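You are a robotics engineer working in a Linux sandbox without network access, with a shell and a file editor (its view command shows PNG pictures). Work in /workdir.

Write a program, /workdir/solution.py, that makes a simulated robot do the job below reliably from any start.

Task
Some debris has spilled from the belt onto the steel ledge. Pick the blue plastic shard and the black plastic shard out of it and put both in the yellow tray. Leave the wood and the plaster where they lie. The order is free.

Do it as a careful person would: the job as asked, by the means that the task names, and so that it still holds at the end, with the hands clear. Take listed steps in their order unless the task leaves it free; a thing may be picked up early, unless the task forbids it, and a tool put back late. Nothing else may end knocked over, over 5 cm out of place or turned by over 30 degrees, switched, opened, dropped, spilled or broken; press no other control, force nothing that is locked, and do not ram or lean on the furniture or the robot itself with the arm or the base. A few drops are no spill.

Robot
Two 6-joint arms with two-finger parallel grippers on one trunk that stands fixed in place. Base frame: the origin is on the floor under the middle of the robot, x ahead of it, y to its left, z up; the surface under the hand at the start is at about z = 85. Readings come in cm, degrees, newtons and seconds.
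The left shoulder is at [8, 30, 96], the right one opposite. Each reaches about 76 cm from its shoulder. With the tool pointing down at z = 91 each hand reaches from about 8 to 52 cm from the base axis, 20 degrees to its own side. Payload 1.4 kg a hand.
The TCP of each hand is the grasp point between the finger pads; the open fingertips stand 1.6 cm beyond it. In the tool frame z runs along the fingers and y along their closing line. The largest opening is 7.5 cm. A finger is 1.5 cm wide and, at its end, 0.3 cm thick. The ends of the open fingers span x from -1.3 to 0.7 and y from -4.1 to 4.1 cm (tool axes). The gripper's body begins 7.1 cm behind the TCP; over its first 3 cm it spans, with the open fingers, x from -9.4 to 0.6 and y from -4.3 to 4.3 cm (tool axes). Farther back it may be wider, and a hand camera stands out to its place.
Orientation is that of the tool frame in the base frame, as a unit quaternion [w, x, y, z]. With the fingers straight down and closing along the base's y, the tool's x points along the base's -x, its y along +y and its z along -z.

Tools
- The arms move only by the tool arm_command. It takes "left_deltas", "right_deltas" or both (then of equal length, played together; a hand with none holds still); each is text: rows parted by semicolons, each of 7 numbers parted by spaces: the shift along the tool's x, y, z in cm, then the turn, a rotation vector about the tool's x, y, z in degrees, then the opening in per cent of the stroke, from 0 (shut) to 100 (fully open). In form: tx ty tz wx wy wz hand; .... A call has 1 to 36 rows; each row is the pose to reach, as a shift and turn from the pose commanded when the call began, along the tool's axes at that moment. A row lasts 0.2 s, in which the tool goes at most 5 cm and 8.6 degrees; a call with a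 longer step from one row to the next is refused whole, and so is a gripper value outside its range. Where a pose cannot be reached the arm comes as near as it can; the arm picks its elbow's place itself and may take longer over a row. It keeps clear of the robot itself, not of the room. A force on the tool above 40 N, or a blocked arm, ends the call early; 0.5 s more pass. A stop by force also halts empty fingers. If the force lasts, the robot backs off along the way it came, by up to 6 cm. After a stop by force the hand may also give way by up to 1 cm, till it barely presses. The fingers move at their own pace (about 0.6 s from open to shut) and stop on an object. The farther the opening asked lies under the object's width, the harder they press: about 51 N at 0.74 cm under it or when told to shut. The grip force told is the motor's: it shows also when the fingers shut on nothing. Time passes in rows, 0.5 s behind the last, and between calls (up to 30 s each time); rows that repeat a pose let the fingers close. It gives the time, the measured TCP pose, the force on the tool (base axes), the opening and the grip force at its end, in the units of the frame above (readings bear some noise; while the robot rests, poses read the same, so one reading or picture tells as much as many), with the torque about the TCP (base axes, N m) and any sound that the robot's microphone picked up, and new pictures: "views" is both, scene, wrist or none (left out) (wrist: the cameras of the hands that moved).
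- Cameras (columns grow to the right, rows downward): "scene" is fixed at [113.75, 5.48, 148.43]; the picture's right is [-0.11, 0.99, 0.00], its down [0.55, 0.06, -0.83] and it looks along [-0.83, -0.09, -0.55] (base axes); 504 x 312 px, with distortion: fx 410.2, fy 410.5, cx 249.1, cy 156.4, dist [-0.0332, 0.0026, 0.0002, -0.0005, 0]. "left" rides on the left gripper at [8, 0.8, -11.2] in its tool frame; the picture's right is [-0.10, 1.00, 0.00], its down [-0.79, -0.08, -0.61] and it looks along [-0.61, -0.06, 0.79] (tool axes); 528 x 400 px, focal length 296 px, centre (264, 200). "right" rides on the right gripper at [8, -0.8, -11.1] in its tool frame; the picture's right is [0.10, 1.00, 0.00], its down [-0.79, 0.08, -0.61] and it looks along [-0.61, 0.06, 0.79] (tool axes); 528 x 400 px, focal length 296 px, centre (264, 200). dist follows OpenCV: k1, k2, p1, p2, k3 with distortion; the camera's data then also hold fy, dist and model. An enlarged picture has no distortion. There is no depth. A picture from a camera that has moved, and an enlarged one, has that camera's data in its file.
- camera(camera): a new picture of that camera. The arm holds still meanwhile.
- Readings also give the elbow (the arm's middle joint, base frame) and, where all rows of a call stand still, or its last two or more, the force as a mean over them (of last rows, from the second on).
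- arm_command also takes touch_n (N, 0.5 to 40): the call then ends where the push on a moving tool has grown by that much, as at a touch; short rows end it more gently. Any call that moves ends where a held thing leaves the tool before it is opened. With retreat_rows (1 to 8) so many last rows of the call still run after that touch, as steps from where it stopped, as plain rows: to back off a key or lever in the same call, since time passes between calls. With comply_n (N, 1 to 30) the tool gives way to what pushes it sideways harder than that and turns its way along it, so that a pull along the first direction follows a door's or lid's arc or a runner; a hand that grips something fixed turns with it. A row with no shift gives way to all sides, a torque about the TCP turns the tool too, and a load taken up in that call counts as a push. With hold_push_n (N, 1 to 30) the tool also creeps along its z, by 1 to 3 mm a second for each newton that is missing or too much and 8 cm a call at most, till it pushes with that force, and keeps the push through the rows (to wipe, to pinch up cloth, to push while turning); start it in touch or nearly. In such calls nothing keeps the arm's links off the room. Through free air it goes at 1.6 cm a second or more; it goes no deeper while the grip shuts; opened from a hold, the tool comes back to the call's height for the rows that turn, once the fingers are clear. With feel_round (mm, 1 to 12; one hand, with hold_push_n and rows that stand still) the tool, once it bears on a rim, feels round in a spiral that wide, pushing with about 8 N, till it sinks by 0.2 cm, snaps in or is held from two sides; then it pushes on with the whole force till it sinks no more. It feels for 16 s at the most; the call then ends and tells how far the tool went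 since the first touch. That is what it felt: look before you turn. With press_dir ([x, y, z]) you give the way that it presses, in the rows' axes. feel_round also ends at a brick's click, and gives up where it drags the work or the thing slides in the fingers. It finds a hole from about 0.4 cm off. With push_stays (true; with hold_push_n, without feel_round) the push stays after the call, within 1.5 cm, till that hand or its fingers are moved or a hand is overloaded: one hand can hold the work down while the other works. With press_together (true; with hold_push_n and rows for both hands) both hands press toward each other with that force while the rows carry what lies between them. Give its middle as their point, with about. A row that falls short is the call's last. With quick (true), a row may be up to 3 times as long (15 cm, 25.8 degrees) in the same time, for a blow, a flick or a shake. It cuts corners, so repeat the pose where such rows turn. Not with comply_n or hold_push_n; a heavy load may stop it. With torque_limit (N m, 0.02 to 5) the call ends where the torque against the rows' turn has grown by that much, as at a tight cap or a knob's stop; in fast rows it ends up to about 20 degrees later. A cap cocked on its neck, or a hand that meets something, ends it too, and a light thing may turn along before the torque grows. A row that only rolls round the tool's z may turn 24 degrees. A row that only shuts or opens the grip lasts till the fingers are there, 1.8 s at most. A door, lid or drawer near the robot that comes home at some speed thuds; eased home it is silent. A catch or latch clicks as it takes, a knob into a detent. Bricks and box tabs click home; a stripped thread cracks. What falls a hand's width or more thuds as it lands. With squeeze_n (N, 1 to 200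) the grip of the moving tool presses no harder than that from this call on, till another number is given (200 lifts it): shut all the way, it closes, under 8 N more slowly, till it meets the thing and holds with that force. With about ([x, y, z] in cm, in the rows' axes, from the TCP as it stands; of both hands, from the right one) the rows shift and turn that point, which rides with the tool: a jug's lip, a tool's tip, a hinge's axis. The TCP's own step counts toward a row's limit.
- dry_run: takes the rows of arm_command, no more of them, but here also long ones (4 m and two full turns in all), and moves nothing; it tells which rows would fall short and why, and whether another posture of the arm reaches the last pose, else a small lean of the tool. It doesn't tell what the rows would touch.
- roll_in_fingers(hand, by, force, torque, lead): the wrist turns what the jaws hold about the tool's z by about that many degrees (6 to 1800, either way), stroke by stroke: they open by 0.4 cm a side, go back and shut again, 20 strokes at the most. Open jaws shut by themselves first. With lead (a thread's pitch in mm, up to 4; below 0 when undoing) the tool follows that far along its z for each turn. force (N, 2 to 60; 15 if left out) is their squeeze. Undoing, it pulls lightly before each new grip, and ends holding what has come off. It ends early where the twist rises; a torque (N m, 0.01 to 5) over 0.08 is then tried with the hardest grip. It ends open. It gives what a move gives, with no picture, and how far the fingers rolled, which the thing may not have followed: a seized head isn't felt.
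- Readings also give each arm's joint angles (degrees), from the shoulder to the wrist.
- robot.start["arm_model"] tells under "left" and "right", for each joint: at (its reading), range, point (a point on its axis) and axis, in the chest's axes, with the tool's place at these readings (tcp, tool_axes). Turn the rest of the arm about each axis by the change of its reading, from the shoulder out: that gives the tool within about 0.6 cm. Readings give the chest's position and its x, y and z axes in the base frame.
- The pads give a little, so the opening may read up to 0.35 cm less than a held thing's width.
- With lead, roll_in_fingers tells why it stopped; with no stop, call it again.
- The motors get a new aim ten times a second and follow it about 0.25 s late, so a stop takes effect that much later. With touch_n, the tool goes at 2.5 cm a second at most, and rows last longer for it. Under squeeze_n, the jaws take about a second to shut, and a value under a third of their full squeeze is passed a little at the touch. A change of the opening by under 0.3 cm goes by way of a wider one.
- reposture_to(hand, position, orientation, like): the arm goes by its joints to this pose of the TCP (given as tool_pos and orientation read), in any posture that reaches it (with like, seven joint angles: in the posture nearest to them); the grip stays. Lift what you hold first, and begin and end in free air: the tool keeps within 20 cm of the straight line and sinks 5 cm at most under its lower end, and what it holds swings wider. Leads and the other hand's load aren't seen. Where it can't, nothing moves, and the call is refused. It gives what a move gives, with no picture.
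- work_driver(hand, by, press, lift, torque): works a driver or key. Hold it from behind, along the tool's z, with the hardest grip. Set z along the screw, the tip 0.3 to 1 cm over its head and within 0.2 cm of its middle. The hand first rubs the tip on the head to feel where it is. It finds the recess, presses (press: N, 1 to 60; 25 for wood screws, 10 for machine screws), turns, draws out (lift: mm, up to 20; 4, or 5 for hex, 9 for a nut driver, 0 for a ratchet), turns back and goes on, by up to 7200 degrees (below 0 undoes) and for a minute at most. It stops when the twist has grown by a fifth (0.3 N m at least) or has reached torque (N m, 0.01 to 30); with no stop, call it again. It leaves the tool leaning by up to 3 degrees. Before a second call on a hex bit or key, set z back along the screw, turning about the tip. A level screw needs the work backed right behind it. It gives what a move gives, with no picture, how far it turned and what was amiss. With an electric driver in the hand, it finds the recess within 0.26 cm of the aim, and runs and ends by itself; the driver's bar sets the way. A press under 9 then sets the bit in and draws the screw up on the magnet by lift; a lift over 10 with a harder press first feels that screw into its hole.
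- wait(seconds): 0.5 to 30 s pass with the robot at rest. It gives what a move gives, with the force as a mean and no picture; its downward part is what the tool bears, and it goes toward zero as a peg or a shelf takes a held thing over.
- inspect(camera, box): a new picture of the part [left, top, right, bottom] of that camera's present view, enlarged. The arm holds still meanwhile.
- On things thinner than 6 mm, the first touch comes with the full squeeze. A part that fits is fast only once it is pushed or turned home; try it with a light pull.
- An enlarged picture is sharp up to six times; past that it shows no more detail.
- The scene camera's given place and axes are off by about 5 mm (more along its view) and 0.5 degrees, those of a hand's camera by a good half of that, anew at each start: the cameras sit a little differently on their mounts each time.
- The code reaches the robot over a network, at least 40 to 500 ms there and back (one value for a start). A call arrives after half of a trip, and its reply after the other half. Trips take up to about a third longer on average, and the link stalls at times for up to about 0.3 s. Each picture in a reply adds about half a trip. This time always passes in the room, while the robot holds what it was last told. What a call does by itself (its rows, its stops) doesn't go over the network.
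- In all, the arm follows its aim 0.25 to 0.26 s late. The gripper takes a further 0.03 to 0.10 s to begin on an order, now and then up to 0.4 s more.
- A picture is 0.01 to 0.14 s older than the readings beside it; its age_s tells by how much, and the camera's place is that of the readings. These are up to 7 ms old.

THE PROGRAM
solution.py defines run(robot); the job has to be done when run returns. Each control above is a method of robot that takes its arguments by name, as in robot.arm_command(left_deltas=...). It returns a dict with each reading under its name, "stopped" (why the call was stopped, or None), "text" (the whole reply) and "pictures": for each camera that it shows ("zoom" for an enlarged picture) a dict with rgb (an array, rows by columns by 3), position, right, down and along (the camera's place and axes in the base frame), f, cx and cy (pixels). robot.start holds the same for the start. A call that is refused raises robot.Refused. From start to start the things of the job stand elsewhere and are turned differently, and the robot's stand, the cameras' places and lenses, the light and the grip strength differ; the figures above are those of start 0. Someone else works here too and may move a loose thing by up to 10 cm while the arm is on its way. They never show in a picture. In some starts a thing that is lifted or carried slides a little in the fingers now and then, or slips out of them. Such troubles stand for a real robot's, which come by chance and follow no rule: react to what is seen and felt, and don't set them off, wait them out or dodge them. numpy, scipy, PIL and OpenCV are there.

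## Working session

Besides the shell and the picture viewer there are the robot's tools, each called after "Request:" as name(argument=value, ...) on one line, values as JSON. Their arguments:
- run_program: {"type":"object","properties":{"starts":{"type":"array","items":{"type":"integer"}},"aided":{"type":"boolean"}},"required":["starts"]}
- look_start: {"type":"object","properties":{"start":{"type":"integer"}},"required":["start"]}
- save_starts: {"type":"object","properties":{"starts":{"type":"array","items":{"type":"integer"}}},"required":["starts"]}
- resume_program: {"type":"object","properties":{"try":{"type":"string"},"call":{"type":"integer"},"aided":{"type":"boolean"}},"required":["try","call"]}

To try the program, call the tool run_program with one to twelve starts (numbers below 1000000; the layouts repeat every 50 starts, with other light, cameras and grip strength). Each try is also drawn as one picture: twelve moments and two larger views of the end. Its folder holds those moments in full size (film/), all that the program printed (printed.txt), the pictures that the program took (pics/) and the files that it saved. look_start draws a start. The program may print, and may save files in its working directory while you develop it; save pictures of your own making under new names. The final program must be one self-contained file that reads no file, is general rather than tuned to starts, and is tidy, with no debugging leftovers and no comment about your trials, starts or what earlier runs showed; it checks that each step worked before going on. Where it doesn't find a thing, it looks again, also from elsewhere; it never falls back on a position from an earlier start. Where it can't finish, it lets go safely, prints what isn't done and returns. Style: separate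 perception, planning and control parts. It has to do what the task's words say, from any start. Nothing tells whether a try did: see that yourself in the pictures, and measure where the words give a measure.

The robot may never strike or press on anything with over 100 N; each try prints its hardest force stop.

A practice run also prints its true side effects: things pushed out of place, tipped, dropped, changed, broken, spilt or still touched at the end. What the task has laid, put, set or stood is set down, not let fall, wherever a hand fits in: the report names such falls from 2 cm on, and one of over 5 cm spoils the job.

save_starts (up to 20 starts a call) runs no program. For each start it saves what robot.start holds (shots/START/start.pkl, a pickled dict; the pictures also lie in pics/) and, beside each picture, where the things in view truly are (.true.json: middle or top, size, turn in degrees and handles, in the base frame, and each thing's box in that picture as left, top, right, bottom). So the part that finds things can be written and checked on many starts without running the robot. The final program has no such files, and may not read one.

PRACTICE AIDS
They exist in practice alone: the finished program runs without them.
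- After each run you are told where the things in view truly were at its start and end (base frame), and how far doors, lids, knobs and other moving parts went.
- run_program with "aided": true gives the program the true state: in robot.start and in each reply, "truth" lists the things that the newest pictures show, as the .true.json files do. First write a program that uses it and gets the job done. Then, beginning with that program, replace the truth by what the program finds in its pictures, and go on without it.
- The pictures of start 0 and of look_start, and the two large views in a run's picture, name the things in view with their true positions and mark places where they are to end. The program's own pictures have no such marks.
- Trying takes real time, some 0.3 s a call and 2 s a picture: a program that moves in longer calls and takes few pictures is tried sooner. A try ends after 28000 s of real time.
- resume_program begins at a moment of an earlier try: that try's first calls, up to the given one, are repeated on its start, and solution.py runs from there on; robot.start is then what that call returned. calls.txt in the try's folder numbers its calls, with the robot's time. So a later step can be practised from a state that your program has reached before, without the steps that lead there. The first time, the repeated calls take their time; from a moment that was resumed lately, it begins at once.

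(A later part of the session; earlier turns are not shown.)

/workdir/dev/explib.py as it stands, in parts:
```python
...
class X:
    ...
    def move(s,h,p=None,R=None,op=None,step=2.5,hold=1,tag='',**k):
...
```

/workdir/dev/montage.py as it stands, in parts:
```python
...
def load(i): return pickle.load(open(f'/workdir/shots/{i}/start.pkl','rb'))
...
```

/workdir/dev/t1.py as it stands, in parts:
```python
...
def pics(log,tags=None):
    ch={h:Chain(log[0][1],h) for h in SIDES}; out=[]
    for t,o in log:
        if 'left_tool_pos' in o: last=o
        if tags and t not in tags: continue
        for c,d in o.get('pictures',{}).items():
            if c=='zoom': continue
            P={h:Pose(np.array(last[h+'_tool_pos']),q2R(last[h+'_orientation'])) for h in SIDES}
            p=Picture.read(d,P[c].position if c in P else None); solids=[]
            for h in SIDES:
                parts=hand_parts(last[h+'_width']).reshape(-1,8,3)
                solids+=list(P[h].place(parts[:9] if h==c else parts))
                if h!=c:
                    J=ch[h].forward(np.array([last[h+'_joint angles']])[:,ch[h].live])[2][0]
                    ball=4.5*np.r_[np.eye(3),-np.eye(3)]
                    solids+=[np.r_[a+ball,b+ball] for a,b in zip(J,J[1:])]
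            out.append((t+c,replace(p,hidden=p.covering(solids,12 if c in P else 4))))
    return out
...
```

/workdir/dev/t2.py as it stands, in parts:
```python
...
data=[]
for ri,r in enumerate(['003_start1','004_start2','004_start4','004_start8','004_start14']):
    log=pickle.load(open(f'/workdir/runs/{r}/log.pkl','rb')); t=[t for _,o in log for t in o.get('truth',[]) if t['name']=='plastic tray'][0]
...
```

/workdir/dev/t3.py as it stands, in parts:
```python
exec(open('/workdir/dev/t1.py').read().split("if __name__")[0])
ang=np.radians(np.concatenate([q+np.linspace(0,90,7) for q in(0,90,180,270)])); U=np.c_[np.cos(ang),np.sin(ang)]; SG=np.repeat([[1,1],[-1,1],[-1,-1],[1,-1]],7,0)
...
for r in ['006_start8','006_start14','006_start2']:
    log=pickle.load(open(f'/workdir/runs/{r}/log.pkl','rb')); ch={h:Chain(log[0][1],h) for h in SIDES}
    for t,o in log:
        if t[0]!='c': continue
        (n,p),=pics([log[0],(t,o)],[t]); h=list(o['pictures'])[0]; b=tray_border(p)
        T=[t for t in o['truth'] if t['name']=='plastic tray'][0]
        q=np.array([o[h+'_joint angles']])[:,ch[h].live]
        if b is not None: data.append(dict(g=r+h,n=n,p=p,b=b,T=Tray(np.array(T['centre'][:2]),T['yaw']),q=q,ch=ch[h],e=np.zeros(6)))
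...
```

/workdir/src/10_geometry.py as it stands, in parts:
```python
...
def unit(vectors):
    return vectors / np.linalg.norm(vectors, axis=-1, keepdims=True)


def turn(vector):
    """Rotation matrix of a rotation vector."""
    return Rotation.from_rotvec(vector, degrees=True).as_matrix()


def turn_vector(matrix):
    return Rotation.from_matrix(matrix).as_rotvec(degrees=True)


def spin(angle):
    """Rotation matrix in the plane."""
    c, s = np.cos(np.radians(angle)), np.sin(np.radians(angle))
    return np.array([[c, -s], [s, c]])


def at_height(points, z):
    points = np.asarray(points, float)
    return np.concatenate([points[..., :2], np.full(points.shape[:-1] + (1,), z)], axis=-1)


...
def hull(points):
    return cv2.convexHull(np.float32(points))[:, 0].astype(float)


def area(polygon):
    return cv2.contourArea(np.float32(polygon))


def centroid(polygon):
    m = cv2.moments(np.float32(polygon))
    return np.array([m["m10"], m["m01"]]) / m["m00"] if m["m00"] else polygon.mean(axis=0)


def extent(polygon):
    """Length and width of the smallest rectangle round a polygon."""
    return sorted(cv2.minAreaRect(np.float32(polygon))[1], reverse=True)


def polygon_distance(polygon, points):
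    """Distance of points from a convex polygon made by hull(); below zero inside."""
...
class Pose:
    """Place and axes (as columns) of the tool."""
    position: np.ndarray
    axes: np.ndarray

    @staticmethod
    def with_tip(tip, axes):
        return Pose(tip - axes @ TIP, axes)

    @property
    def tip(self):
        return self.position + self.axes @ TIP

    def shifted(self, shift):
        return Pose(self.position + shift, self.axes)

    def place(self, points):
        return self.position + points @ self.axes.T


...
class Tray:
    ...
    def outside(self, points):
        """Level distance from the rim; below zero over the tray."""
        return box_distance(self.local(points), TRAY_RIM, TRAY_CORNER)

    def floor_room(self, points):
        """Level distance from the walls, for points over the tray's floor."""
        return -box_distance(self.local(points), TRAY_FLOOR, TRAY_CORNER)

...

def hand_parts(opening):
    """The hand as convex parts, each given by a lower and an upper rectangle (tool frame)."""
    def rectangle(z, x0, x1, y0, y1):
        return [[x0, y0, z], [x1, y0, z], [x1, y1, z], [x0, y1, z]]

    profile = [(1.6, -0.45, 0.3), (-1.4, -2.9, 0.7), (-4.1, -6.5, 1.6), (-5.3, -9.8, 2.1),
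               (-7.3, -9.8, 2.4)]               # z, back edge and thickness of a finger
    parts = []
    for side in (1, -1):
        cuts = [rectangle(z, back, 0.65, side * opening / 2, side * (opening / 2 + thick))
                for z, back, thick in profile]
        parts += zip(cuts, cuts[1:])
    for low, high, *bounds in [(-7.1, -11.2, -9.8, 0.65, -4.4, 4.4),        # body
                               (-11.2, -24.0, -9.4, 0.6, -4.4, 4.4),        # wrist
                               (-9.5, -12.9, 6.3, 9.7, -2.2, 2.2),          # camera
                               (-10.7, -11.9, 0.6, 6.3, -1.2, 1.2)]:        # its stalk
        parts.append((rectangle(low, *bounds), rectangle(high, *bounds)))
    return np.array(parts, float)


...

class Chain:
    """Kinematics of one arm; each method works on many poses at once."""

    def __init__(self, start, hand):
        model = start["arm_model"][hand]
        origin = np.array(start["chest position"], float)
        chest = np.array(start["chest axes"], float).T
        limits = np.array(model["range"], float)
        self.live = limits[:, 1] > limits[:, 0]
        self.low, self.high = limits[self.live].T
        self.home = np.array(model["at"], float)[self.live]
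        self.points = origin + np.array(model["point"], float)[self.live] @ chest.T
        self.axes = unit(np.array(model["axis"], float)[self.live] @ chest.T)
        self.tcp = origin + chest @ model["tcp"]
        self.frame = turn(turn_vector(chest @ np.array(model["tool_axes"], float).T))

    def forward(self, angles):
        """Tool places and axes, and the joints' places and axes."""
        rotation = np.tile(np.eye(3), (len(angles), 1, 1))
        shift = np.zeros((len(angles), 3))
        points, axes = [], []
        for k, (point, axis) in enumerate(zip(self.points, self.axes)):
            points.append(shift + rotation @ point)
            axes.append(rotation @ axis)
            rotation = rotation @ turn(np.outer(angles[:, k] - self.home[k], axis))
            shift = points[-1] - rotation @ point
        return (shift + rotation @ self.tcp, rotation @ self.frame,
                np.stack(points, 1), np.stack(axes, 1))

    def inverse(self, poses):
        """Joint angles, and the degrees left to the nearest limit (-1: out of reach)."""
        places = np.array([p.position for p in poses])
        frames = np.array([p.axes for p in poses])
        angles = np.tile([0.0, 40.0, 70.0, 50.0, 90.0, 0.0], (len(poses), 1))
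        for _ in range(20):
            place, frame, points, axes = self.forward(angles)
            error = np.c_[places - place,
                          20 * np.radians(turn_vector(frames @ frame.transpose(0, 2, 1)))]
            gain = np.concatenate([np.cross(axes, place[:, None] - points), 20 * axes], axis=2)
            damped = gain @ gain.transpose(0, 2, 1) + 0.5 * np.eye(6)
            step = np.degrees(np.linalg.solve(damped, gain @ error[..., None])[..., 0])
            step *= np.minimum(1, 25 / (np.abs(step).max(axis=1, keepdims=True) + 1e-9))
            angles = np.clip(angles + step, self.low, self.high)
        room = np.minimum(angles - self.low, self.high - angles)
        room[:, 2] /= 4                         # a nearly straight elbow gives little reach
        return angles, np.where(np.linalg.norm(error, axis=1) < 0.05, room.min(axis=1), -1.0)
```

```bash
cd /workdir; cat > src/00_head.py <<'E'
"""Sort the blue and the black plastic shard from the ledge into the yellow tray.

The file has four parts: geometry, perception, planning and control. The job itself stands at
the end. Lengths are in cm and angles in degrees, in the base frame unless said otherwise.

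The hands sit several degrees off their readings, so the tray's outline serves to calibrate them,
each grasp is steered by the hand's own camera, and heights are found by touch. Wood that lies on
a shard is first set down just beside it.
"""
from dataclasses import dataclass, replace

import cv2
import numpy as np
from scipy.optimize import least_squares
from scipy.spatial.transform import Rotation

LEDGE_Z = 85.0
WORK_AREA = np.array([[24.0, -62.0], [76.0, 62.0]])     # corners of the searched region
TRAY_RIM = np.array([16.5, 12.0])                       # half length and half width
TRAY_CORNER, TRAY_HEIGHT, TRAY_WALL = 2.2, 7.5, 1.2     # the wall includes its flange
TRAY_FLOOR_Z = LEDGE_Z + 0.3
WOOD_THICKNESS = 0.4
STROKE = 7.5
TIP = np.array([0.1, 0.0, 1.6])                         # between the fingertips (tool frame)
TIP_HALF_WIDTH, TIP_THICKNESS = 0.55, 0.3
SIDES = {"left": 1, "right": -1}
UP = np.array([0.0, 0.0, 1.0])


@dataclass(frozen=True)
class Kind:
    """A shard's colour and rough size."""
    colour: str
    length: float
    width: float
    thickness: float


SHARDS = (Kind("black", 4.5, 1.8, 0.9), Kind("blue", 7.7, 3.4, 0.3))


class Setback(Exception):
    """A step did not work; the job may go on after a fresh look."""


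E
python3 - <<'E'
s=open('/workdir/src/10_geometry.py').read()
a=s.index('    def floor_room'); b=s.index('def hand_parts')
s=s[:a]+'''    def inside(self, points):
        """Level distance from the walls, for points over the tray's floor."""
        return -self.outside(points) - TRAY_WALL

    def clearance(self, points):
        """Distance of points in space from the walls; below zero within them."""
        beside = np.abs(self.outside(points) + TRAY_WALL / 2) - TRAY_WALL / 2
        above = points[..., 2] - LEDGE_Z - TRAY_HEIGHT
        return np.where((beside > 0) & (above > 0), np.hypot(beside, above),
                        np.maximum(beside, above))

    def solids(self):
        """Body and flange, each as points on a convex surface."""
        def ring(inset, height):
            angles = np.radians(np.arange(0, 360, 90)[:, None] + np.linspace(0, 90, 7))
            arcs = np.stack([np.cos(angles), np.sin(angles)], axis=-1)
            arcs = np.sign(arcs[:, 3:4]) * (TRAY_RIM - TRAY_CORNER) + (TRAY_CORNER - inset) * arcs
            sides = np.linspace(arcs[:, -1], np.roll(arcs[:, 0], -1, axis=0), 7)
            flat = np.r_[arcs.reshape(-1, 2), sides[1:-1].reshape(-1, 2)]
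            return at_height(flat @ spin(self.yaw).T + self.centre, LEDGE_Z + height)

        return (np.r_[ring(1.2, 0), ring(0.55, 0.7), ring(0.4, TRAY_HEIGHT - 0.3)],
                np.r_[ring(0, TRAY_HEIGHT - 0.35), ring(0, TRAY_HEIGHT)])


'''+s[b:]
s=s.replace('''    return cv2.convexHull(np.float32(points))[:, 0].astype(float)''','''    points = np.asarray(points, float)
    return points[cv2.convexHull(np.float32(points), returnPoints=False)[:, 0]]''')
s=s.replace("(-7.1, -11.2, -9.8, 0.65, -4.4, 4.4),        # body","(-6.5, -11.2, -9.8, 0.65, -4.4, 4.4),        # body")
a=s.index('class Chain')
s=s[:a]+'''class Chain:
    """Kinematics of one arm; each method works on many postures at once.

    The true hand differs from its reading by `error`: turns about the three wrist axes, taken
    through the TCP, and a shift.
    """

    def __init__(self, start, hand):
        model = start["arm_model"][hand]
        origin = np.array(start["chest position"], float)
        chest = np.array(start["chest axes"], float).T
        limits = np.array(model["range"], float)
        self.live = limits[:, 1] > limits[:, 0]
        self.low, self.high = limits[self.live].T
        self.home = np.array(model["at"], float)[self.live]
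        self.points = origin + np.array(model["point"], float)[self.live] @ chest.T
        self.axes = unit(np.array(model["axis"], float)[self.live] @ chest.T)
        self.tcp = origin + chest @ model["tcp"]
        self.frame = turn(turn_vector(chest @ np.array(model["tool_axes"], float).T))
        self.error = np.zeros(6)

    def as_read(self, angles):
        """The tool's place and axes as they would read, and the joints' places and axes."""
        rotation = np.tile(np.eye(3), (len(angles), 1, 1))
        shift = np.zeros((len(angles), 3))
        points, axes = [], []
        for k, (point, axis) in enumerate(zip(self.points, self.axes)):
            points.append(shift + rotation @ point)
            axes.append(rotation @ axis)
            rotation = rotation @ turn(np.outer(angles[:, k] - self.home[k], axis))
            shift = points[-1] - rotation @ point
        return (shift + rotation @ self.tcp, rotation @ self.frame,
                np.stack(points, 1), np.stack(axes, 1))

    def forward(self, angles):
        """As as_read, with the tool's true place and axes."""
        place, frame, points, axes = self.as_read(angles)
        return place + self.error[3:], turn(self.error[:3] @ axes[:, 3:]) @ frame, points, axes

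    def poses(self, angles):
        return [Pose(*pair) for pair in zip(*self.forward(angles)[:2])]

    def inverse(self, poses):
        """Joint angles, and the degrees left to the nearest limit (-1: out of reach)."""
        places = np.array([p.position for p in poses])
        frames = np.array([p.axes for p in poses])
        angles = np.tile([0.0, 40.0, 70.0, 50.0, 90.0, 0.0], (len(poses), 1))
        for _ in range(20):
            place, frame, points, axes = self.forward(angles)
            miss = np.c_[places - place,
                         20 * np.radians(turn_vector(frames @ frame.transpose(0, 2, 1)))]
            gain = np.concatenate([np.cross(axes, place[:, None] - points), 20 * axes], axis=2)
            damped = gain @ gain.transpose(0, 2, 1) + 0.5 * np.eye(6)
            step = np.degrees(np.linalg.solve(damped, gain @ miss[..., None])[..., 0])
            step *= np.minimum(1, 25 / (np.abs(step).max(axis=1, keepdims=True) + 1e-9))
            angles = np.clip(angles + step, self.low, self.high)
        room = np.minimum(angles - self.low, self.high - angles)
        room[:, 2] /= 4                         # a nearly straight elbow gives little reach
        return angles, np.where(np.linalg.norm(miss, axis=1) < 0.05, room.min(axis=1), -1.0)


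'''
open('/workdir/src/10_geometry.py','w').write(s)
E
cat > src/20_picture.py <<'E'
# ================================================================================ perception

@dataclass(frozen=True)
class Picture:
    """An undistorted picture and its camera. Pixel (0, 0) is the first pixel's middle."""
    camera: str
    rgb: np.ndarray
    position: np.ndarray
    axes: np.ndarray            # columns: right, down, along
    focal: float
    centre: np.ndarray
    pivot: np.ndarray           # the point about which the camera's pose may be off
    hinges: np.ndarray          # rows: the axes about which it may be off
    hidden: np.ndarray = None   # pixels that the robot may cover

    @staticmethod
    def read(camera, data):
        rgb = np.ascontiguousarray(data["rgb"], np.uint8)
        focal, centre = float(data["f"]), np.array([data["cx"], data["cy"]]) - 0.5
        if np.any(data.get("dist", 0)):
            lens = np.array([[focal, 0, centre[0]], [0, focal, centre[1]], [0, 0, 1]])
            rgb = cv2.undistort(rgb, lens, np.array(data["dist"], float))
        axes = turn(turn_vector(np.array([data["right"], data["down"], data["along"]]).T))
        position = np.array(data["position"], float)
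        return Picture(camera, rgb, position, axes, focal, centre, position, np.eye(3))

    def corrected(self, error):
        """The same picture, its camera turned about the hinges and shifted."""
        rotation = turn(error[:3] @ self.hinges)
        pivot = self.pivot + error[3:]
        return replace(self, position=pivot + rotation @ (self.position - self.pivot),
                       axes=rotation @ self.axes, pivot=pivot)

    def depth(self, points):
        return (points - self.position) @ self.axes[:, 2]

    def project(self, points):
        local = (points - self.position) @ self.axes
        return self.centre + self.focal * local[..., :2] / np.maximum(local[..., 2:], 0.5)

    def on_level(self, pixels, z):
        """Where the pixels' rays meet the level z, as x and y."""
        rays = at_height((pixels - self.centre) / self.focal, 1.0) @ self.axes.T
        reach = (z - self.position[2]) / np.minimum(rays[..., 2:], -0.02)
        return self.position[:2] + reach * rays[..., :2]

    def covering(self, solids, margin):
        """Mask of the pixels that show any of these convex solids."""
        mask = np.zeros(self.rgb.shape[:2], np.uint8)
        for solid in solids:
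            if self.depth(solid).max() > 2:
                cv2.fillConvexPoly(mask, np.int32(hull(self.project(solid)).round()), 1)
        return grown(mask, margin)

    def smooth(self):
        return cv2.GaussianBlur(np.float32(self.rgb), (0, 0), 0.7)


class TopView:
    """A picture laid out on a level, as if seen from above; columns run along x."""

    def __init__(self, picture, corners, z, step):
        self.corner, self.step = np.array(corners[0], float), step
        grid = np.stack(np.meshgrid(*(np.arange(a, b, step) for a, b in zip(*corners))), axis=-1)
        pixels = np.float32(picture.project(at_height(grid, z)))
        self.rgb = cv2.remap(picture.smooth(), pixels, None, cv2.INTER_LINEAR)
        self.seen = cv2.remap(np.float32(~picture.hidden), pixels, None, cv2.INTER_LINEAR) > 0.99
        self.seen &= picture.depth(at_height(grid, z)) > 2

    def places(self, cells):
        return self.corner + self.step * cells

    def places_of(self, mask):
        return self.places(np.argwhere(mask)[:, ::-1])

    def mask_of(self, polygon, margin=0.0):
        mask = np.zeros(self.seen.shape, np.uint8)
        cv2.fillPoly(mask, [np.int32(((polygon - self.corner) / self.step).round())], 1)
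        if margin < 0:
            return ~grown(mask == 0, -margin / self.step)
        return grown(mask, margin / self.step)


def disc(radius):
    return cv2.getStructuringElement(cv2.MORPH_ELLIPSE, (2 * round(radius) + 1,) * 2)


def grown(mask, radius):
    return cv2.distanceTransform(np.uint8(mask == 0), cv2.DIST_L2, 5) <= radius


def opened(mask, radius):
    return cv2.morphologyEx(np.uint8(mask), cv2.MORPH_OPEN, disc(radius)) > 0


def contours(mask):
    """The outer borders of a mask's blobs, largest first."""
    found = cv2.findContours(np.uint8(mask), cv2.RETR_EXTERNAL, cv2.CHAIN_APPROX_NONE)[0]
    return [c[:, 0] for c in sorted(found, key=cv2.contourArea, reverse=True)]


def in_the_open(border, seen):
    """Which points of a border lie neither at the robot nor at the picture's edge."""
    blocked = grown(np.pad(~seen, 1, constant_values=True), 3)[1:-1, 1:-1]
    return ~blocked[border[:, 1], border[:, 0]]


def around(point, reach):
    return point[:2] - reach, point[:2] + reach


def is_yellow(rgb):
    red, green, blue = np.moveaxis(rgb, -1, 0)
    return (blue < 0.55 * green) & (green > 0.64 * red) & (green < 1.03 * red) & (red > 40)


def blueness(rgb):
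    return (rgb[..., 2] - rgb[..., :2].mean(axis=-1)) / (rgb.mean(axis=-1) + 10)


def fingertip_offset(picture, pose, opening):
    """The shift of a hand's camera (tool frame) that puts the fingertips where it shows them.

    Gives None unless they stand out against a bright ground.
    """
    corner = pose.place(TIP + [TIP_HALF_WIDTH, 0, 0])
    expected = picture.project(corner)
    left, top = np.int32(expected - [30, 22])
    window = picture.smooth()[top:top + 45, left:left + 61].max(axis=-1)
    ground, finger = np.median(window[:6]), np.percentile(window, 5)
    dark = contours(window < (ground + finger) / 2)
    if opening > 0.1 or not dark or finger > 0.55 * ground or window[:6].min() < 0.75 * ground:
        return None
    first = dark[0][:, 1].min()
    end = dark[0][dark[0][:, 1] <= first + 2]
    if np.ptp(end[:, 0]) > 18 or dark[0][:, 1].max() < len(window) - 1:
        return None
    found = np.array([left + (end[:, 0].min() + end[:, 0].max()) / 2, top + first - 0.5])
    shift = picture.axes[:, :2] @ (expected - found) * picture.depth(corner) / picture.focal
    return shift @ pose.axes


E
cat > src/30_tray.py <<'E'
def tray_border(picture):
    """Pixels along the tray's own outline, or None if the picture shows too little of it."""
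    def plausible(border):
        middle = picture.on_level(border.mean(axis=0), LEDGE_Z + TRAY_HEIGHT / 2)
        return (area(border) > 300 and np.all(middle > WORK_AREA[0] - 15)
                and np.all(middle < WORK_AREA[1] + 15))

    borders = [b for b in contours(opened(is_yellow(picture.smooth()), 2)) if plausible(b)]
    if not borders or area(borders[0]) < (8 * picture.focal / picture_range(picture)) ** 2:
        return None
    border = np.concatenate([b for b in borders if area(b) > 0.15 * area(borders[0])])
    outermost = polygon_distance(hull(border), border) > -2
    border = border[outermost & in_the_open(border, ~picture.hidden)]
    if len(border) < 40:
        return None
    return border[np.linspace(0, len(border) - 1, min(len(border), 70)).astype(int)].astype(float)


def picture_range(picture):
    """A generous guess of the camera's distance from the things on the ledge."""
    return max(50.0, np.linalg.norm(at_height(WORK_AREA.mean(axis=0), LEDGE_Z) - picture.position))


def tray_misfit(solids, picture, border):
    """By how many pixels the border's points lie outside the tray's outline."""
    distances = [np.full(len(border), 300.0)]
    for solid in solids:
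        ahead = solid[picture.depth(solid) > 1]
        if len(ahead) > 2:
            distances.append(polygon_distance(hull(picture.project(ahead)), border))
    return np.min(distances, axis=0) - 0.8      # blur widens the yellow a little


class Tracker:
    """Estimates the tray's pose together with the pose errors of the three cameras.

    The state holds the tray's x, y and yaw, and six numbers a camera. Each picture may also be
    a little off by itself.
    """
    SLOTS = {"scene": slice(3, 9), "left": slice(9, 15), "right": slice(15, 21)}
    UNKNOWN_TRAY = [30.0, 30.0, 90.0]
    SCENE_SPREAD, SCENE_WOBBLE = np.repeat([0.5, 0.7], 3), np.repeat([0.03, 0.05], 3)
    HAND_SPREAD, HAND_WOBBLE = np.repeat([3.5, 0.5], 3), np.repeat([0.7, 0.4], 3)

    def __init__(self):
        self.found = False
        self.state = np.zeros(21)
        self.spread = np.diag(np.r_[self.UNKNOWN_TRAY, self.SCENE_SPREAD,
                                    self.HAND_SPREAD, self.HAND_SPREAD] ** 2)

    @property
    def tray(self):
        return Tray(self.state[:2].copy(), self.state[2]) if self.found else None

    def error(self, camera):
        return self.state[self.SLOTS[camera]].copy()

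    def update(self, pictures):
        """Takes in pictures of one moment; tells whether they show where the tray is."""
        sightings = [(p, b) for p in pictures if (b := tray_border(p)) is not None]
        if not sightings:
            return False
        fits = [self.fit(sightings, self.state, self.spread)] if self.found else []
        if not fits or fits[0][1] < 0.75:
            loose = self.spread.copy()
            loose[:3] = loose[:, :3] = 0
            loose[:3, :3] = np.diag(self.UNKNOWN_TRAY) ** 2
            for guess in self.guesses(sightings):
                cost, *rest = self.fit(sightings, np.r_[guess, self.state[3:]], loose)
                fits.append((cost + 15, *rest))         # the tray is seldom moved
        _, agreement, state, spread = min(fits, key=lambda fit: fit[0])
        if agreement < 0.55:
            return False
        self.found, self.state, self.spread = True, state, spread
        return True

    def guesses(self, sightings):
        """The likeliest tray poses, by the outline's fit over a coarse set of them."""
        views = [(p.corrected(self.error(p.camera)), b) for p, b in sightings]
        picture, border = max(views, key=lambda view: view[0].camera == "scene")
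        middle = centroid(hull(picture.on_level(border, LEDGE_Z + TRAY_HEIGHT / 2)))
        poses = [np.r_[middle + [x, y], yaw] for x in (-6, 0, 6) for y in (-6, 0, 6)
                 for yaw in range(0, 180, 20)]

        def misfit(pose):
            solids = Tray(pose[:2], pose[2]).solids()
            return sum(np.abs(tray_misfit(solids, p, b)).mean() * picture_range(p)
                       for p, b in views)

        best = sorted(poses, key=misfit)[:2]
        return best + [best[0] + [0, 0, 90]] + ([self.state[:3]] if self.found else [])

    def fit(self, sightings, prior, spread):
        """Robust Gauss-Newton. Gives cost, share of fitting points, new state and its spread."""
        size = len(prior)
        wobble = [self.SCENE_WOBBLE if p.camera == "scene" else self.HAND_WOBBLE
                  for p, _ in sightings]
        belief = np.diag(np.r_[np.zeros(size), np.concatenate(wobble) ** -2.0])
        belief[:size, :size] = np.linalg.inv(spread)
        prior = np.r_[prior, np.zeros(6 * len(sightings))]
        state = prior.copy()
        for tolerance in (60, 40, 25, 15, 10, 6, 4, 2.5, 1.5, 1.5, 1.5):
            normal, slope = belief.copy(), belief @ (state - prior)
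            cost, shares = (state - prior) @ slope, []
            solids = [Tray(pose[:2], pose[2]).solids()
                      for pose in state[:3] + np.r_[np.zeros((1, 3)), 0.01 * np.eye(3)]]
            for k, (picture, border) in enumerate(sightings):
                shared, own = self.SLOTS[picture.camera], slice(size + 6 * k, size + 6 * k + 6)
                error = state[shared] + state[own]
                view = picture.corrected(error)
                misfit = tray_misfit(solids[0], view, border)
                gain = np.zeros((len(state), len(border)))
                gain[:3] = [(tray_misfit(s, view, border) - misfit) / 0.01 for s in solids[1:]]
                gain[shared] = gain[own] = [
                    (tray_misfit(solids[0], picture.corrected(error + step), border) - misfit)
                    / 0.01 for step in 0.01 * np.eye(6)]
                weight = 1 / (tolerance ** 2 + misfit ** 2)
                normal += gain @ (gain * weight).T
                slope += gain @ (weight * misfit)
                cost += np.log1p(np.minimum(np.abs(misfit) / tolerance, 10) ** 2).sum()
                shares.append(np.mean(np.abs(misfit) < 2.5))
            state = state - np.linalg.solve(normal, slope)
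        return cost, np.mean(shares), state[:size], np.linalg.inv(normal)[:size, :size]


E
cat > src/35_shards.py <<'E'
@dataclass(frozen=True)
class Sighting:
    """A shard as seen: its footprint, the level it lies on and what lies on and near it."""
    kind: Kind
    outline: np.ndarray
    level: float
    doubt: float = 0.0
    wood: np.ndarray = None
    clutter: np.ndarray = None

    @property
    def middle(self):
        return centroid(self.outline)

    def moved(self, move):
        """The sighting after a move of its points; the clutter goes along."""
        return replace(self, outline=move(self.outline), clutter=move(self.clutter),
                       wood=None if self.wood is None else move(self.wood))


def shard_mask(view, kind):
    if kind.colour == "blue":
        mask = blueness(view.rgb) > 0.13
    else:
        light = view.rgb.max(axis=-1)
        size = np.ones((int(4.5 / view.step) | 1,) * 2, np.uint8)
        ground = cv2.morphologyEx(np.where(view.seen, light, 0), cv2.MORPH_CLOSE, size)
        mask = light < 0.58 * ground
    return opened(mask & view.seen, 0.12 / view.step)


def has_colour(rgb, kind):
    """Whether a blob's pixels are of the shard's colour; dark wood is brown, not black."""
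    if kind.colour == "blue":
        return np.median(blueness(rgb)) > 0.28
    return -0.16 < np.percentile(blueness(rgb), 35) and np.median(blueness(rgb)) < 0.25


def sharp_edges(view):
    """Mask of the edges of things, without those of soft shadows."""
    light = cv2.GaussianBlur(np.log(view.rgb + 15), (0, 0), 0.06 / view.step)
    slope = np.hypot(*np.gradient(light, view.step, axis=(0, 1))).max(axis=-1)
    return (slope > 0.75) & ~grown(~view.seen, 0.25 / view.step)


def footprint(picture, silhouette, level, thickness):
    """The ground plan of a flat thing, from its silhouette on the level half-way up it."""
    pixels = picture.project(at_height(silhouette, level + thickness / 2))
    low, high = (np.float32(hull(picture.on_level(pixels, z))) for z in (level, level + thickness))
    size, both = cv2.intersectConvexConvex(low, high)
    return hull(both[:, 0]) if size > 0.3 * area(silhouette) else silhouette


def find_shards(picture, kind, corners, level, step):
    """All wholly visible blobs of the shard's colour and size that lie on plain ground."""
    view = TopView(picture, corners, level + kind.thickness / 2, step)
    rough = sharp_edges(view)
    sightings = []
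    for border in contours(shard_mask(view, kind)):
        if area(border) * step ** 2 < 0.3 * kind.length * kind.width:
            break
        silhouette = hull(view.places(border))
        outline = footprint(picture, silhouette, level, kind.thickness)
        misfit = np.abs(np.array(extent(outline)) - [kind.length, kind.width])
        if np.any(misfit > [0.3 * kind.length, 1.3]) or in_the_open(border, view.seen).mean() < 0.97:
            continue
        body = view.mask_of(view.places(border))
        ring = view.mask_of(silhouette, 1.6) & ~view.mask_of(silhouette, 0.8) & view.seen
        if ring.any() and has_colour(view.rgb[body], kind) and rough[ring].mean() < 0.3:
            doubt = misfit.sum() + 5 * rough[ring].mean()
            sightings.append(Sighting(kind, outline, level, doubt))
    return sorted(sightings, key=lambda sighting: sighting.doubt)


def find_wood(picture, shard):
    """The footprint of a piece of wood that lies on the shard, or None."""
    top = shard.level + shard.kind.thickness
    view = TopView(picture, around(shard.middle, 6), top + WOOD_THICKNESS / 2, 0.025)
    over = view.mask_of(shard.outline, -0.05) & view.seen
    own = np.median(blueness(view.rgb[over]))
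    bright = view.rgb.max(axis=-1) > 0.8 * np.median(view.rgb[over].max(axis=-1))
    pieces = contours(opened(over & bright & (blueness(view.rgb) < min(own - 0.25, 0.0)), 7))
    if not pieces or area(pieces[0]) * view.step ** 2 < 0.5:
        return None
    return hull(view.places(pieces[0]))


def find_clutter(picture, shard):
    """Points on the edges of whatever lies round the shard; specks of dust are left out."""
    view = TopView(picture, around(shard.middle, 10), shard.level + 0.3, 0.05)
    edges = sharp_edges(view) & ~view.mask_of(shard.outline, 0.4 + 0.6 * shard.kind.thickness)
    borders = [b[::4] for b in contours(edges) if extent(b)[0] * view.step > 1.1]
    return view.places(np.concatenate(borders)) if borders else np.zeros((0, 2))


def refind(picture, shard):
    """Fits the known outline to what the fingers leave in view; None if it has gone."""
    kind, middle = shard.kind, shard.middle
    view = TopView(picture, around(middle, 8), shard.level + kind.thickness / 2, 0.04)
    near = view.mask_of(shard.outline, 1.5)
    blobs = [b for b in contours(shard_mask(view, kind))
             if area(b) * view.step ** 2 > 0.15 and near[b[:, 1], b[:, 0]].mean() > 0.8
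             and has_colour(view.rgb[view.mask_of(view.places(b))], kind)]
    if not blobs:
        return None
    cells = np.concatenate(blobs)
    cells = cells[(polygon_distance(hull(cells), cells) > -2) & in_the_open(cells, view.seen)]
    if len(cells) * view.step < 0.5 * kind.length:
        return None
    border = view.places(cells[::3])
    faces = [picture.project(at_height(shard.outline, shard.level + z)) for z in (0, kind.thickness)]
    silhouette = hull(picture.on_level(np.concatenate(faces), shard.level + kind.thickness / 2))

    def misfit(guess):
        shift, angle, scale = guess[:2], guess[2], guess[3]
        back = (border - middle - shift) @ spin(angle) / (1 + scale) + middle
        return np.r_[polygon_distance(silhouette, back), guess * [0.05, 0.05, 0.004, 3]]

    guess = np.zeros(4)
    for loss, tolerance in (("soft_l1", 0.3), ("cauchy", 0.06)):
        guess = least_squares(misfit, guess, loss=loss, f_scale=tolerance,
                              x_scale=[1, 1, 15, 0.3]).x
    if np.mean(np.abs(misfit(guess)[:-4]) < 0.15) < 0.6:
        return None
    return shard.moved(lambda points: (points - middle) @ spin(guess[2]).T + middle + guess[:2])


E
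cat > dev/lib.py <<'E'
import sys,pickle,glob,json,time
exec(''.join(open(f).read() for f in sorted(glob.glob('/workdir/src/[0-4]*.py'))))
sys.path.insert(0,'/workdir/dev'); from logm import montage
np.set_printoptions(suppress=True,linewidth=200)
def q2R(q): return Rotation.from_quat([q[1],q[2],q[3],q[0]]).as_matrix()
def pics(log,tags=None):
    ch={h:Chain(log[0][1],h) for h in SIDES}; out=[]
    for t,o in log:
        if 'left_tool_pos' in o: last=o
        if tags and t not in tags: continue
        for c,d in o.get('pictures',{}).items():
            if c=='zoom': continue
            P={h:Pose(np.array(last[h+'_tool_pos']),q2R(last[h+'_orientation'])) for h in SIDES}
            p=Picture.read(c,d); solids=[]
            for h in SIDES:
                parts=hand_parts(last[h+'_width']).reshape(-1,8,3); _,_,J,A=ch[h].as_read(np.array([last[h+'_joint angles']])[:,ch[h].live]); J=J[0]
                solids+=list(P[h].place(parts[:9] if h==c else parts))
                if h!=c:
                    ball=4.5*np.r_[np.eye(3),-np.eye(3)]
                    solids+=[np.r_[a+ball,b+ball] for a,b in zip(J,J[1:])]
                else: p=replace(p,pivot=P[h].position,hinges=A[0,3:])
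            out.append((t,replace(p,hidden=p.covering(solids,12 if c in P else 4)),last,P))
    return out
def truths(o):
    T={}
    for t in o.get('truth',[]):
        if t['name']=='plastic tray': T['tray']=t
        if t['name']=='plastic shard' and t['size'][0] in(7.9,4.5): T['blue' if t['size'][0]>6 else 'black']=t
        if t['name']=='pine splinter' and t['size'][0]==2.7: T['wood']=t
    return T
E
cat > dev/t5.py <<'E'
exec(open('/workdir/dev/lib.py').read())
for r in ['004_start2','004_start4','004_start8','004_start14']:
    log=pickle.load(open(f'/workdir/runs/{r}/log.pkl','rb')); T={}
    for _,o in log: T.update(truths(o))
    tr=Tracker(); t0=time.time(); P=pics(log,['start','s0','s1','s2','h1','scene'])
    def rep(n): print(r,n,(tr.state[:2]-T['tray']['centre'][:2]).round(2),round((tr.state[2]-T['tray']['yaw']+90)%180-90,1),'L',tr.error('left').round(1),'R',tr.error('right').round(1),round(time.time()-t0,1))
    tr.update([p for t,p,_,_ in P if t=='start' and p.camera=='scene']); rep('scene')
    for g in('s0','s1','s2','h1'): ok=tr.update([p for t,p,_,_ in P if t==g]); rep(g+str(ok))
    for t,p,last,PP in P:
        s=''
        if p.camera!='scene' and t[0]=='s' and t!='start':
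            f=fingertip_offset(p,PP[p.camera],last[p.camera+'_width']); s+=' tip '+str(None if f is None else f.round(2))
        q=p.corrected(tr.error(p.camera))
        for k in SHARDS:
            for f in find_shards(q,k,WORK_AREA,85,.1): s+=f' | {k.colour} {(f.middle-T[k.colour]["centre"][:2]).round(1)} {np.round(extent(f.outline),1)} {f.doubt:.1f}'
        if s: print('   ',t,p.camera,s)
E
time python3 dev/t5.py
```

```text
004_start2 scene [0.64 1.53] 1.0 L [0. 0. 0. 0. 0. 0.] R [0. 0. 0. 0. 0. 0.] 1.1
004_start2 s0True [0.42 0.76] 1.0 L [-2.5 -2.3 -2.3 -0.  -0.2  0. ] R [-1.8  0.9  0.3  0.1  0.4 -0.1] 1.5
004_start2 s1True [-0.12  0.45] 0.8 L [-2.2 -2.3 -3.1 -0.3 -0.4  0. ] R [-1.5  1.6  0.3  0.5  0.8 -0.5] 2.0
004_start2 s2True [-0.01  0.37] 0.7 L [-2.4 -1.9 -3.2 -0.2 -0.6 -0. ] R [-1.9  1.6  0.5  0.5  1.  -0.6] 2.4
004_start2 h1True [0.05 0.32] 0.8 L [-2.6 -2.1 -3.1 -0.2 -0.6 -0.2] R [-1.9  1.8  0.6  0.4  0.9 -0.6] 2.9
    start scene  | black [ 13. -14.] [5.3 1.8] 1.0
    s0 left  tip [ 0.05 -0.11  0.03] | blue [-1.2  0.2] [6.4 3. ] 1.7
    s1 left  tip [ 0.09 -0.12  0.06] | black [13.  -5.9] [3.6 1.5] 1.6 | blue [-0.8  0. ] [6.1 3.1] 1.9
    s2 left  tip None | blue [-0.5 -0.1] [7.1 3.1] 0.9
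    s0 right  tip [-0.13 -0.29 -0.08] | black [-0.2  0.5] [4.1 1.5] 0.9
    s1 right  tip None
    s2 right  tip [-0.13 -0.31 -0.08] | black [-0.   0.9] [4.2 1.5] 0.7
    scene scene  | black [ 13.1 -13.9] [5.3 1.7] 1.1 | blue [-0.6  0. ] [6.4 3. ] 1.7
    h1 left  | blue [-0.5 -0.3] [7.  3.1] 1.0
    h1 right  | black [0.  1.3] [4.2 1.6] 0.6
004_start4 scene [ 1.32 -0.52] 0.5 L [0. 0. 0. 0. 0. 0.] R [0. 0. 0. 0. 0. 0.] 1.0
004_start4 s0True [0.69 0.56] 0.7 L [-2.2  1.1  1.2  0.4 -0.5  0.3] R [-3.4 -2.3  0.9 -0.1  0.2  0. ] 1.5
004_start4 s1True [0.15 0.11] 0.5 L [-1.3  0.3  0.6  0.4 -0.6  0.2] R [-3.  -1.5  0.6  0.2  0.4 -0.1] 1.9
004_start4 s2True [ 0.19 -0.01] 0.6 L [-1.2  0.5  0.7  0.4 -0.8  0.2] R [-3.5 -1.2  0.8  0.2  0.7 -0.2] 2.4
004_start4 h1True [0.13 0.08] 0.5 L [-1.2  0.6  0.6  0.2 -0.6  0.1] R [-3.  -1.3  0.4  0.4  0.5  0.1] 2.7
    start scene  | black [0.1 0.1] [3.8 1.5] 1.0 | black [ 14.8 -18.2] [3.6 1.8] 1.3 | blue [-0.2 -1.1] [5.5 3.2] 2.9
    s0 left  tip [-0.17  0.16 -0.12] | blue [-0.4 -0.6] [7. 3.] 1.2
    s1 left  tip None | blue [ 0.  -0.8] [7.3 3.1] 0.8
    s2 left  tip [-0.16  0.12 -0.11] | black [13.3 42.5] [5.2 1.2] 2.1 | blue [-0.1 -0.8] [7.3 3.2] 0.8
    s0 right  tip [-0.04 -0.23 -0.01] | black [-0.2  0.3] [3.8 1.7] 0.8
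    s1 right  tip None
    s2 right  tip None | black [0.3 0.3] [4.1 1.7] 0.6
    scene scene  | black [0.1 0.1] [3.8 1.5] 1.0 | black [ 14.8 -18.2] [3.6 1.8] 1.3 | blue [-0.2 -1.1] [5.6 3.2] 2.8
    h1 left  | blue [ 0.4 -0.9] [7.2 3.3] 1.1
    h1 right  | black [0.3 0.2] [4.  1.6] 0.7
004_start8 scene [1.39 1.  ] -0.7 L [0. 0. 0. 0. 0. 0.] R [0. 0. 0. 0. 0. 0.] 1.0
004_start8 s0True [0.1 0.9] -0.6 L [-0.7 -0.2  5.3  0.4 -0.4  0.1] R [-4.9 -0.1 -2.9  0.2  0.5  0.4] 1.5
004_start8 s1True [0.07 0.24] -0.2 L [ 0.7 -1.4  5.6  0.5 -0.5 -0. ] R [-5.9 -0.2 -2.4  0.2  0.7  0.2] 1.9
004_start8 s2True [0.13 0.23] -0.2 L [ 0.7 -1.3  5.7  0.4 -0.6 -0.1] R [-5.9 -0.1 -2.5  0.2  0.9  0.2] 2.3
004_start8 h1True [0.18 0.1 ] -0.3 L [ 1.  -1.4  5.6  0.5 -0.6 -0.1] R [-6.   0.  -2.4  0.2  0.9  0.2] 2.7
    s0 left  tip None | black [16.8 41.7] [4.9 1.5] 1.1 | blue [-0.1  0.4] [6.2 3.2] 1.8
    s1 left  tip None
    s2 left  tip None | blue [0.4 0.4] [7.2 3.2] 0.7
    s0 right  tip [0.06 0.05 0.04] | black [0.3 1. ] [4.  1.4] 0.8
    s1 right  tip None | black [ 0.2 -0.1] [3.9 1.5] 0.9
    s2 right  tip None | black [0.6 0.5] [4.1 1.5] 0.7
    scene scene  | blue [-0.3  0.4] [6.4 2.9] 1.8
    h1 left  | blue [ 1.  -0.4] [7.3 3.3] 0.5
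    h1 right  | black [0.5 0.4] [4.1 1.8] 0.5
004_start14 scene [-2.02 -0.59] -0.6 L [0. 0. 0. 0. 0. 0.] R [0. 0. 0. 0. 0. 0.] 1.1
004_start14 s0True [-1.17  0.27] -0.7 L [ 1.5  3.8 -5.  -0.2 -0.2  0.3] R [0. 0. 0. 0. 0. 0.] 1.4
004_start14 s1True [-0.89 -0.13] -0.2 L [ 1.4  3.5 -4.1 -0.2 -0.5  0.4] R [-2.2 -1.6  5.9 -0.   0.3  0.2] 1.8
004_start14 s2True [-0.8  -0.07] -0.2 L [ 1.6  3.3 -4.  -0.3 -0.5  0.2] R [-2.2 -1.5  5.9  0.   0.4  0.2] 2.1
004_start14 h1True [-0.05 -0.23] 0.1 L [ 1.3  3.3 -3.9  0.1 -0.7  0.2] R [-3.5 -0.9  6.2 -0.5  0.6 -0. ] 2.5
    start scene  | black [ 17.7 -25.9] [4.4 1. ] 0.9 | black [ 17.7 -16.4] [4.6 1.1] 0.9 | black [17.3 48.7] [4.3 1.1] 1.0 | black [18.4 -2.9] [3.9 2.3] 1.2 | black [ 17.7 -42.5] [4.4 0.7] 1.2 | black [17.4 61.6] [3.7 1.4] 1.4 | black [17.8  2. ] [3.5 1.3] 1.6 | black [-0.1 -0.2] [3.8 1.3] 1.7 | black [ 17.5 -11.5] [3.6 0.7] 2.2
    s0 left  tip [ 0.04 -0.21  0.02]
    s1 left  tip [ 0.06 -0.19  0.03] | black [14.9 -6.1] [5.4 1.1] 2.1 | black [15.8 48.2] [5.8 1.2] 2.3 | blue [-0.4 -1.3] [7.  2.9] 1.2
    s2 left  tip None | black [17.2 29.5] [4.4 1.2] 1.6 | black [18.  24.2] [4.5 0.8] 2.0 | blue [ 0.1 -0.9] [7.2 3.1] 0.8
    s0 right  tip [-0.04 -0.02 -0.03]
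    s1 right  tip [-0.05  0.   -0.04] | black [-1.1  0.2] [4.1 1.5] 0.6 | black [15.9  8.2] [5.2 2.6] 2.5
    s2 right  tip None
    scene scene  | black [17.8  2. ] [4.4 1.3] 0.6 | black [ 17.7 -16.5] [4.4 1.1] 0.9 | black [ 17.8 -25.8] [4.4 0.9] 1.0 | black [18.4 -2.9] [4.  2.3] 1.2 | black [ 17.7 -42.4] [4.4 0.7] 1.2 | black [17.3 61.6] [3.7 1.4] 1.4 | black [-0.1 -0.2] [3.8 1.4] 1.6 | black [17.2 48.9] [3.5 1.1] 1.7 | black [ 17.5 -11.4] [3.4 0.7] 2.4
    h1 left  | blue [ 0.6 -1.2] [7.3 3.2] 0.6
    h1 right  | black [0.5 0.3] [4.1 1.8] 0.4
real	0m49.073s
user	0m44.121s
sys	0m5.035s
```

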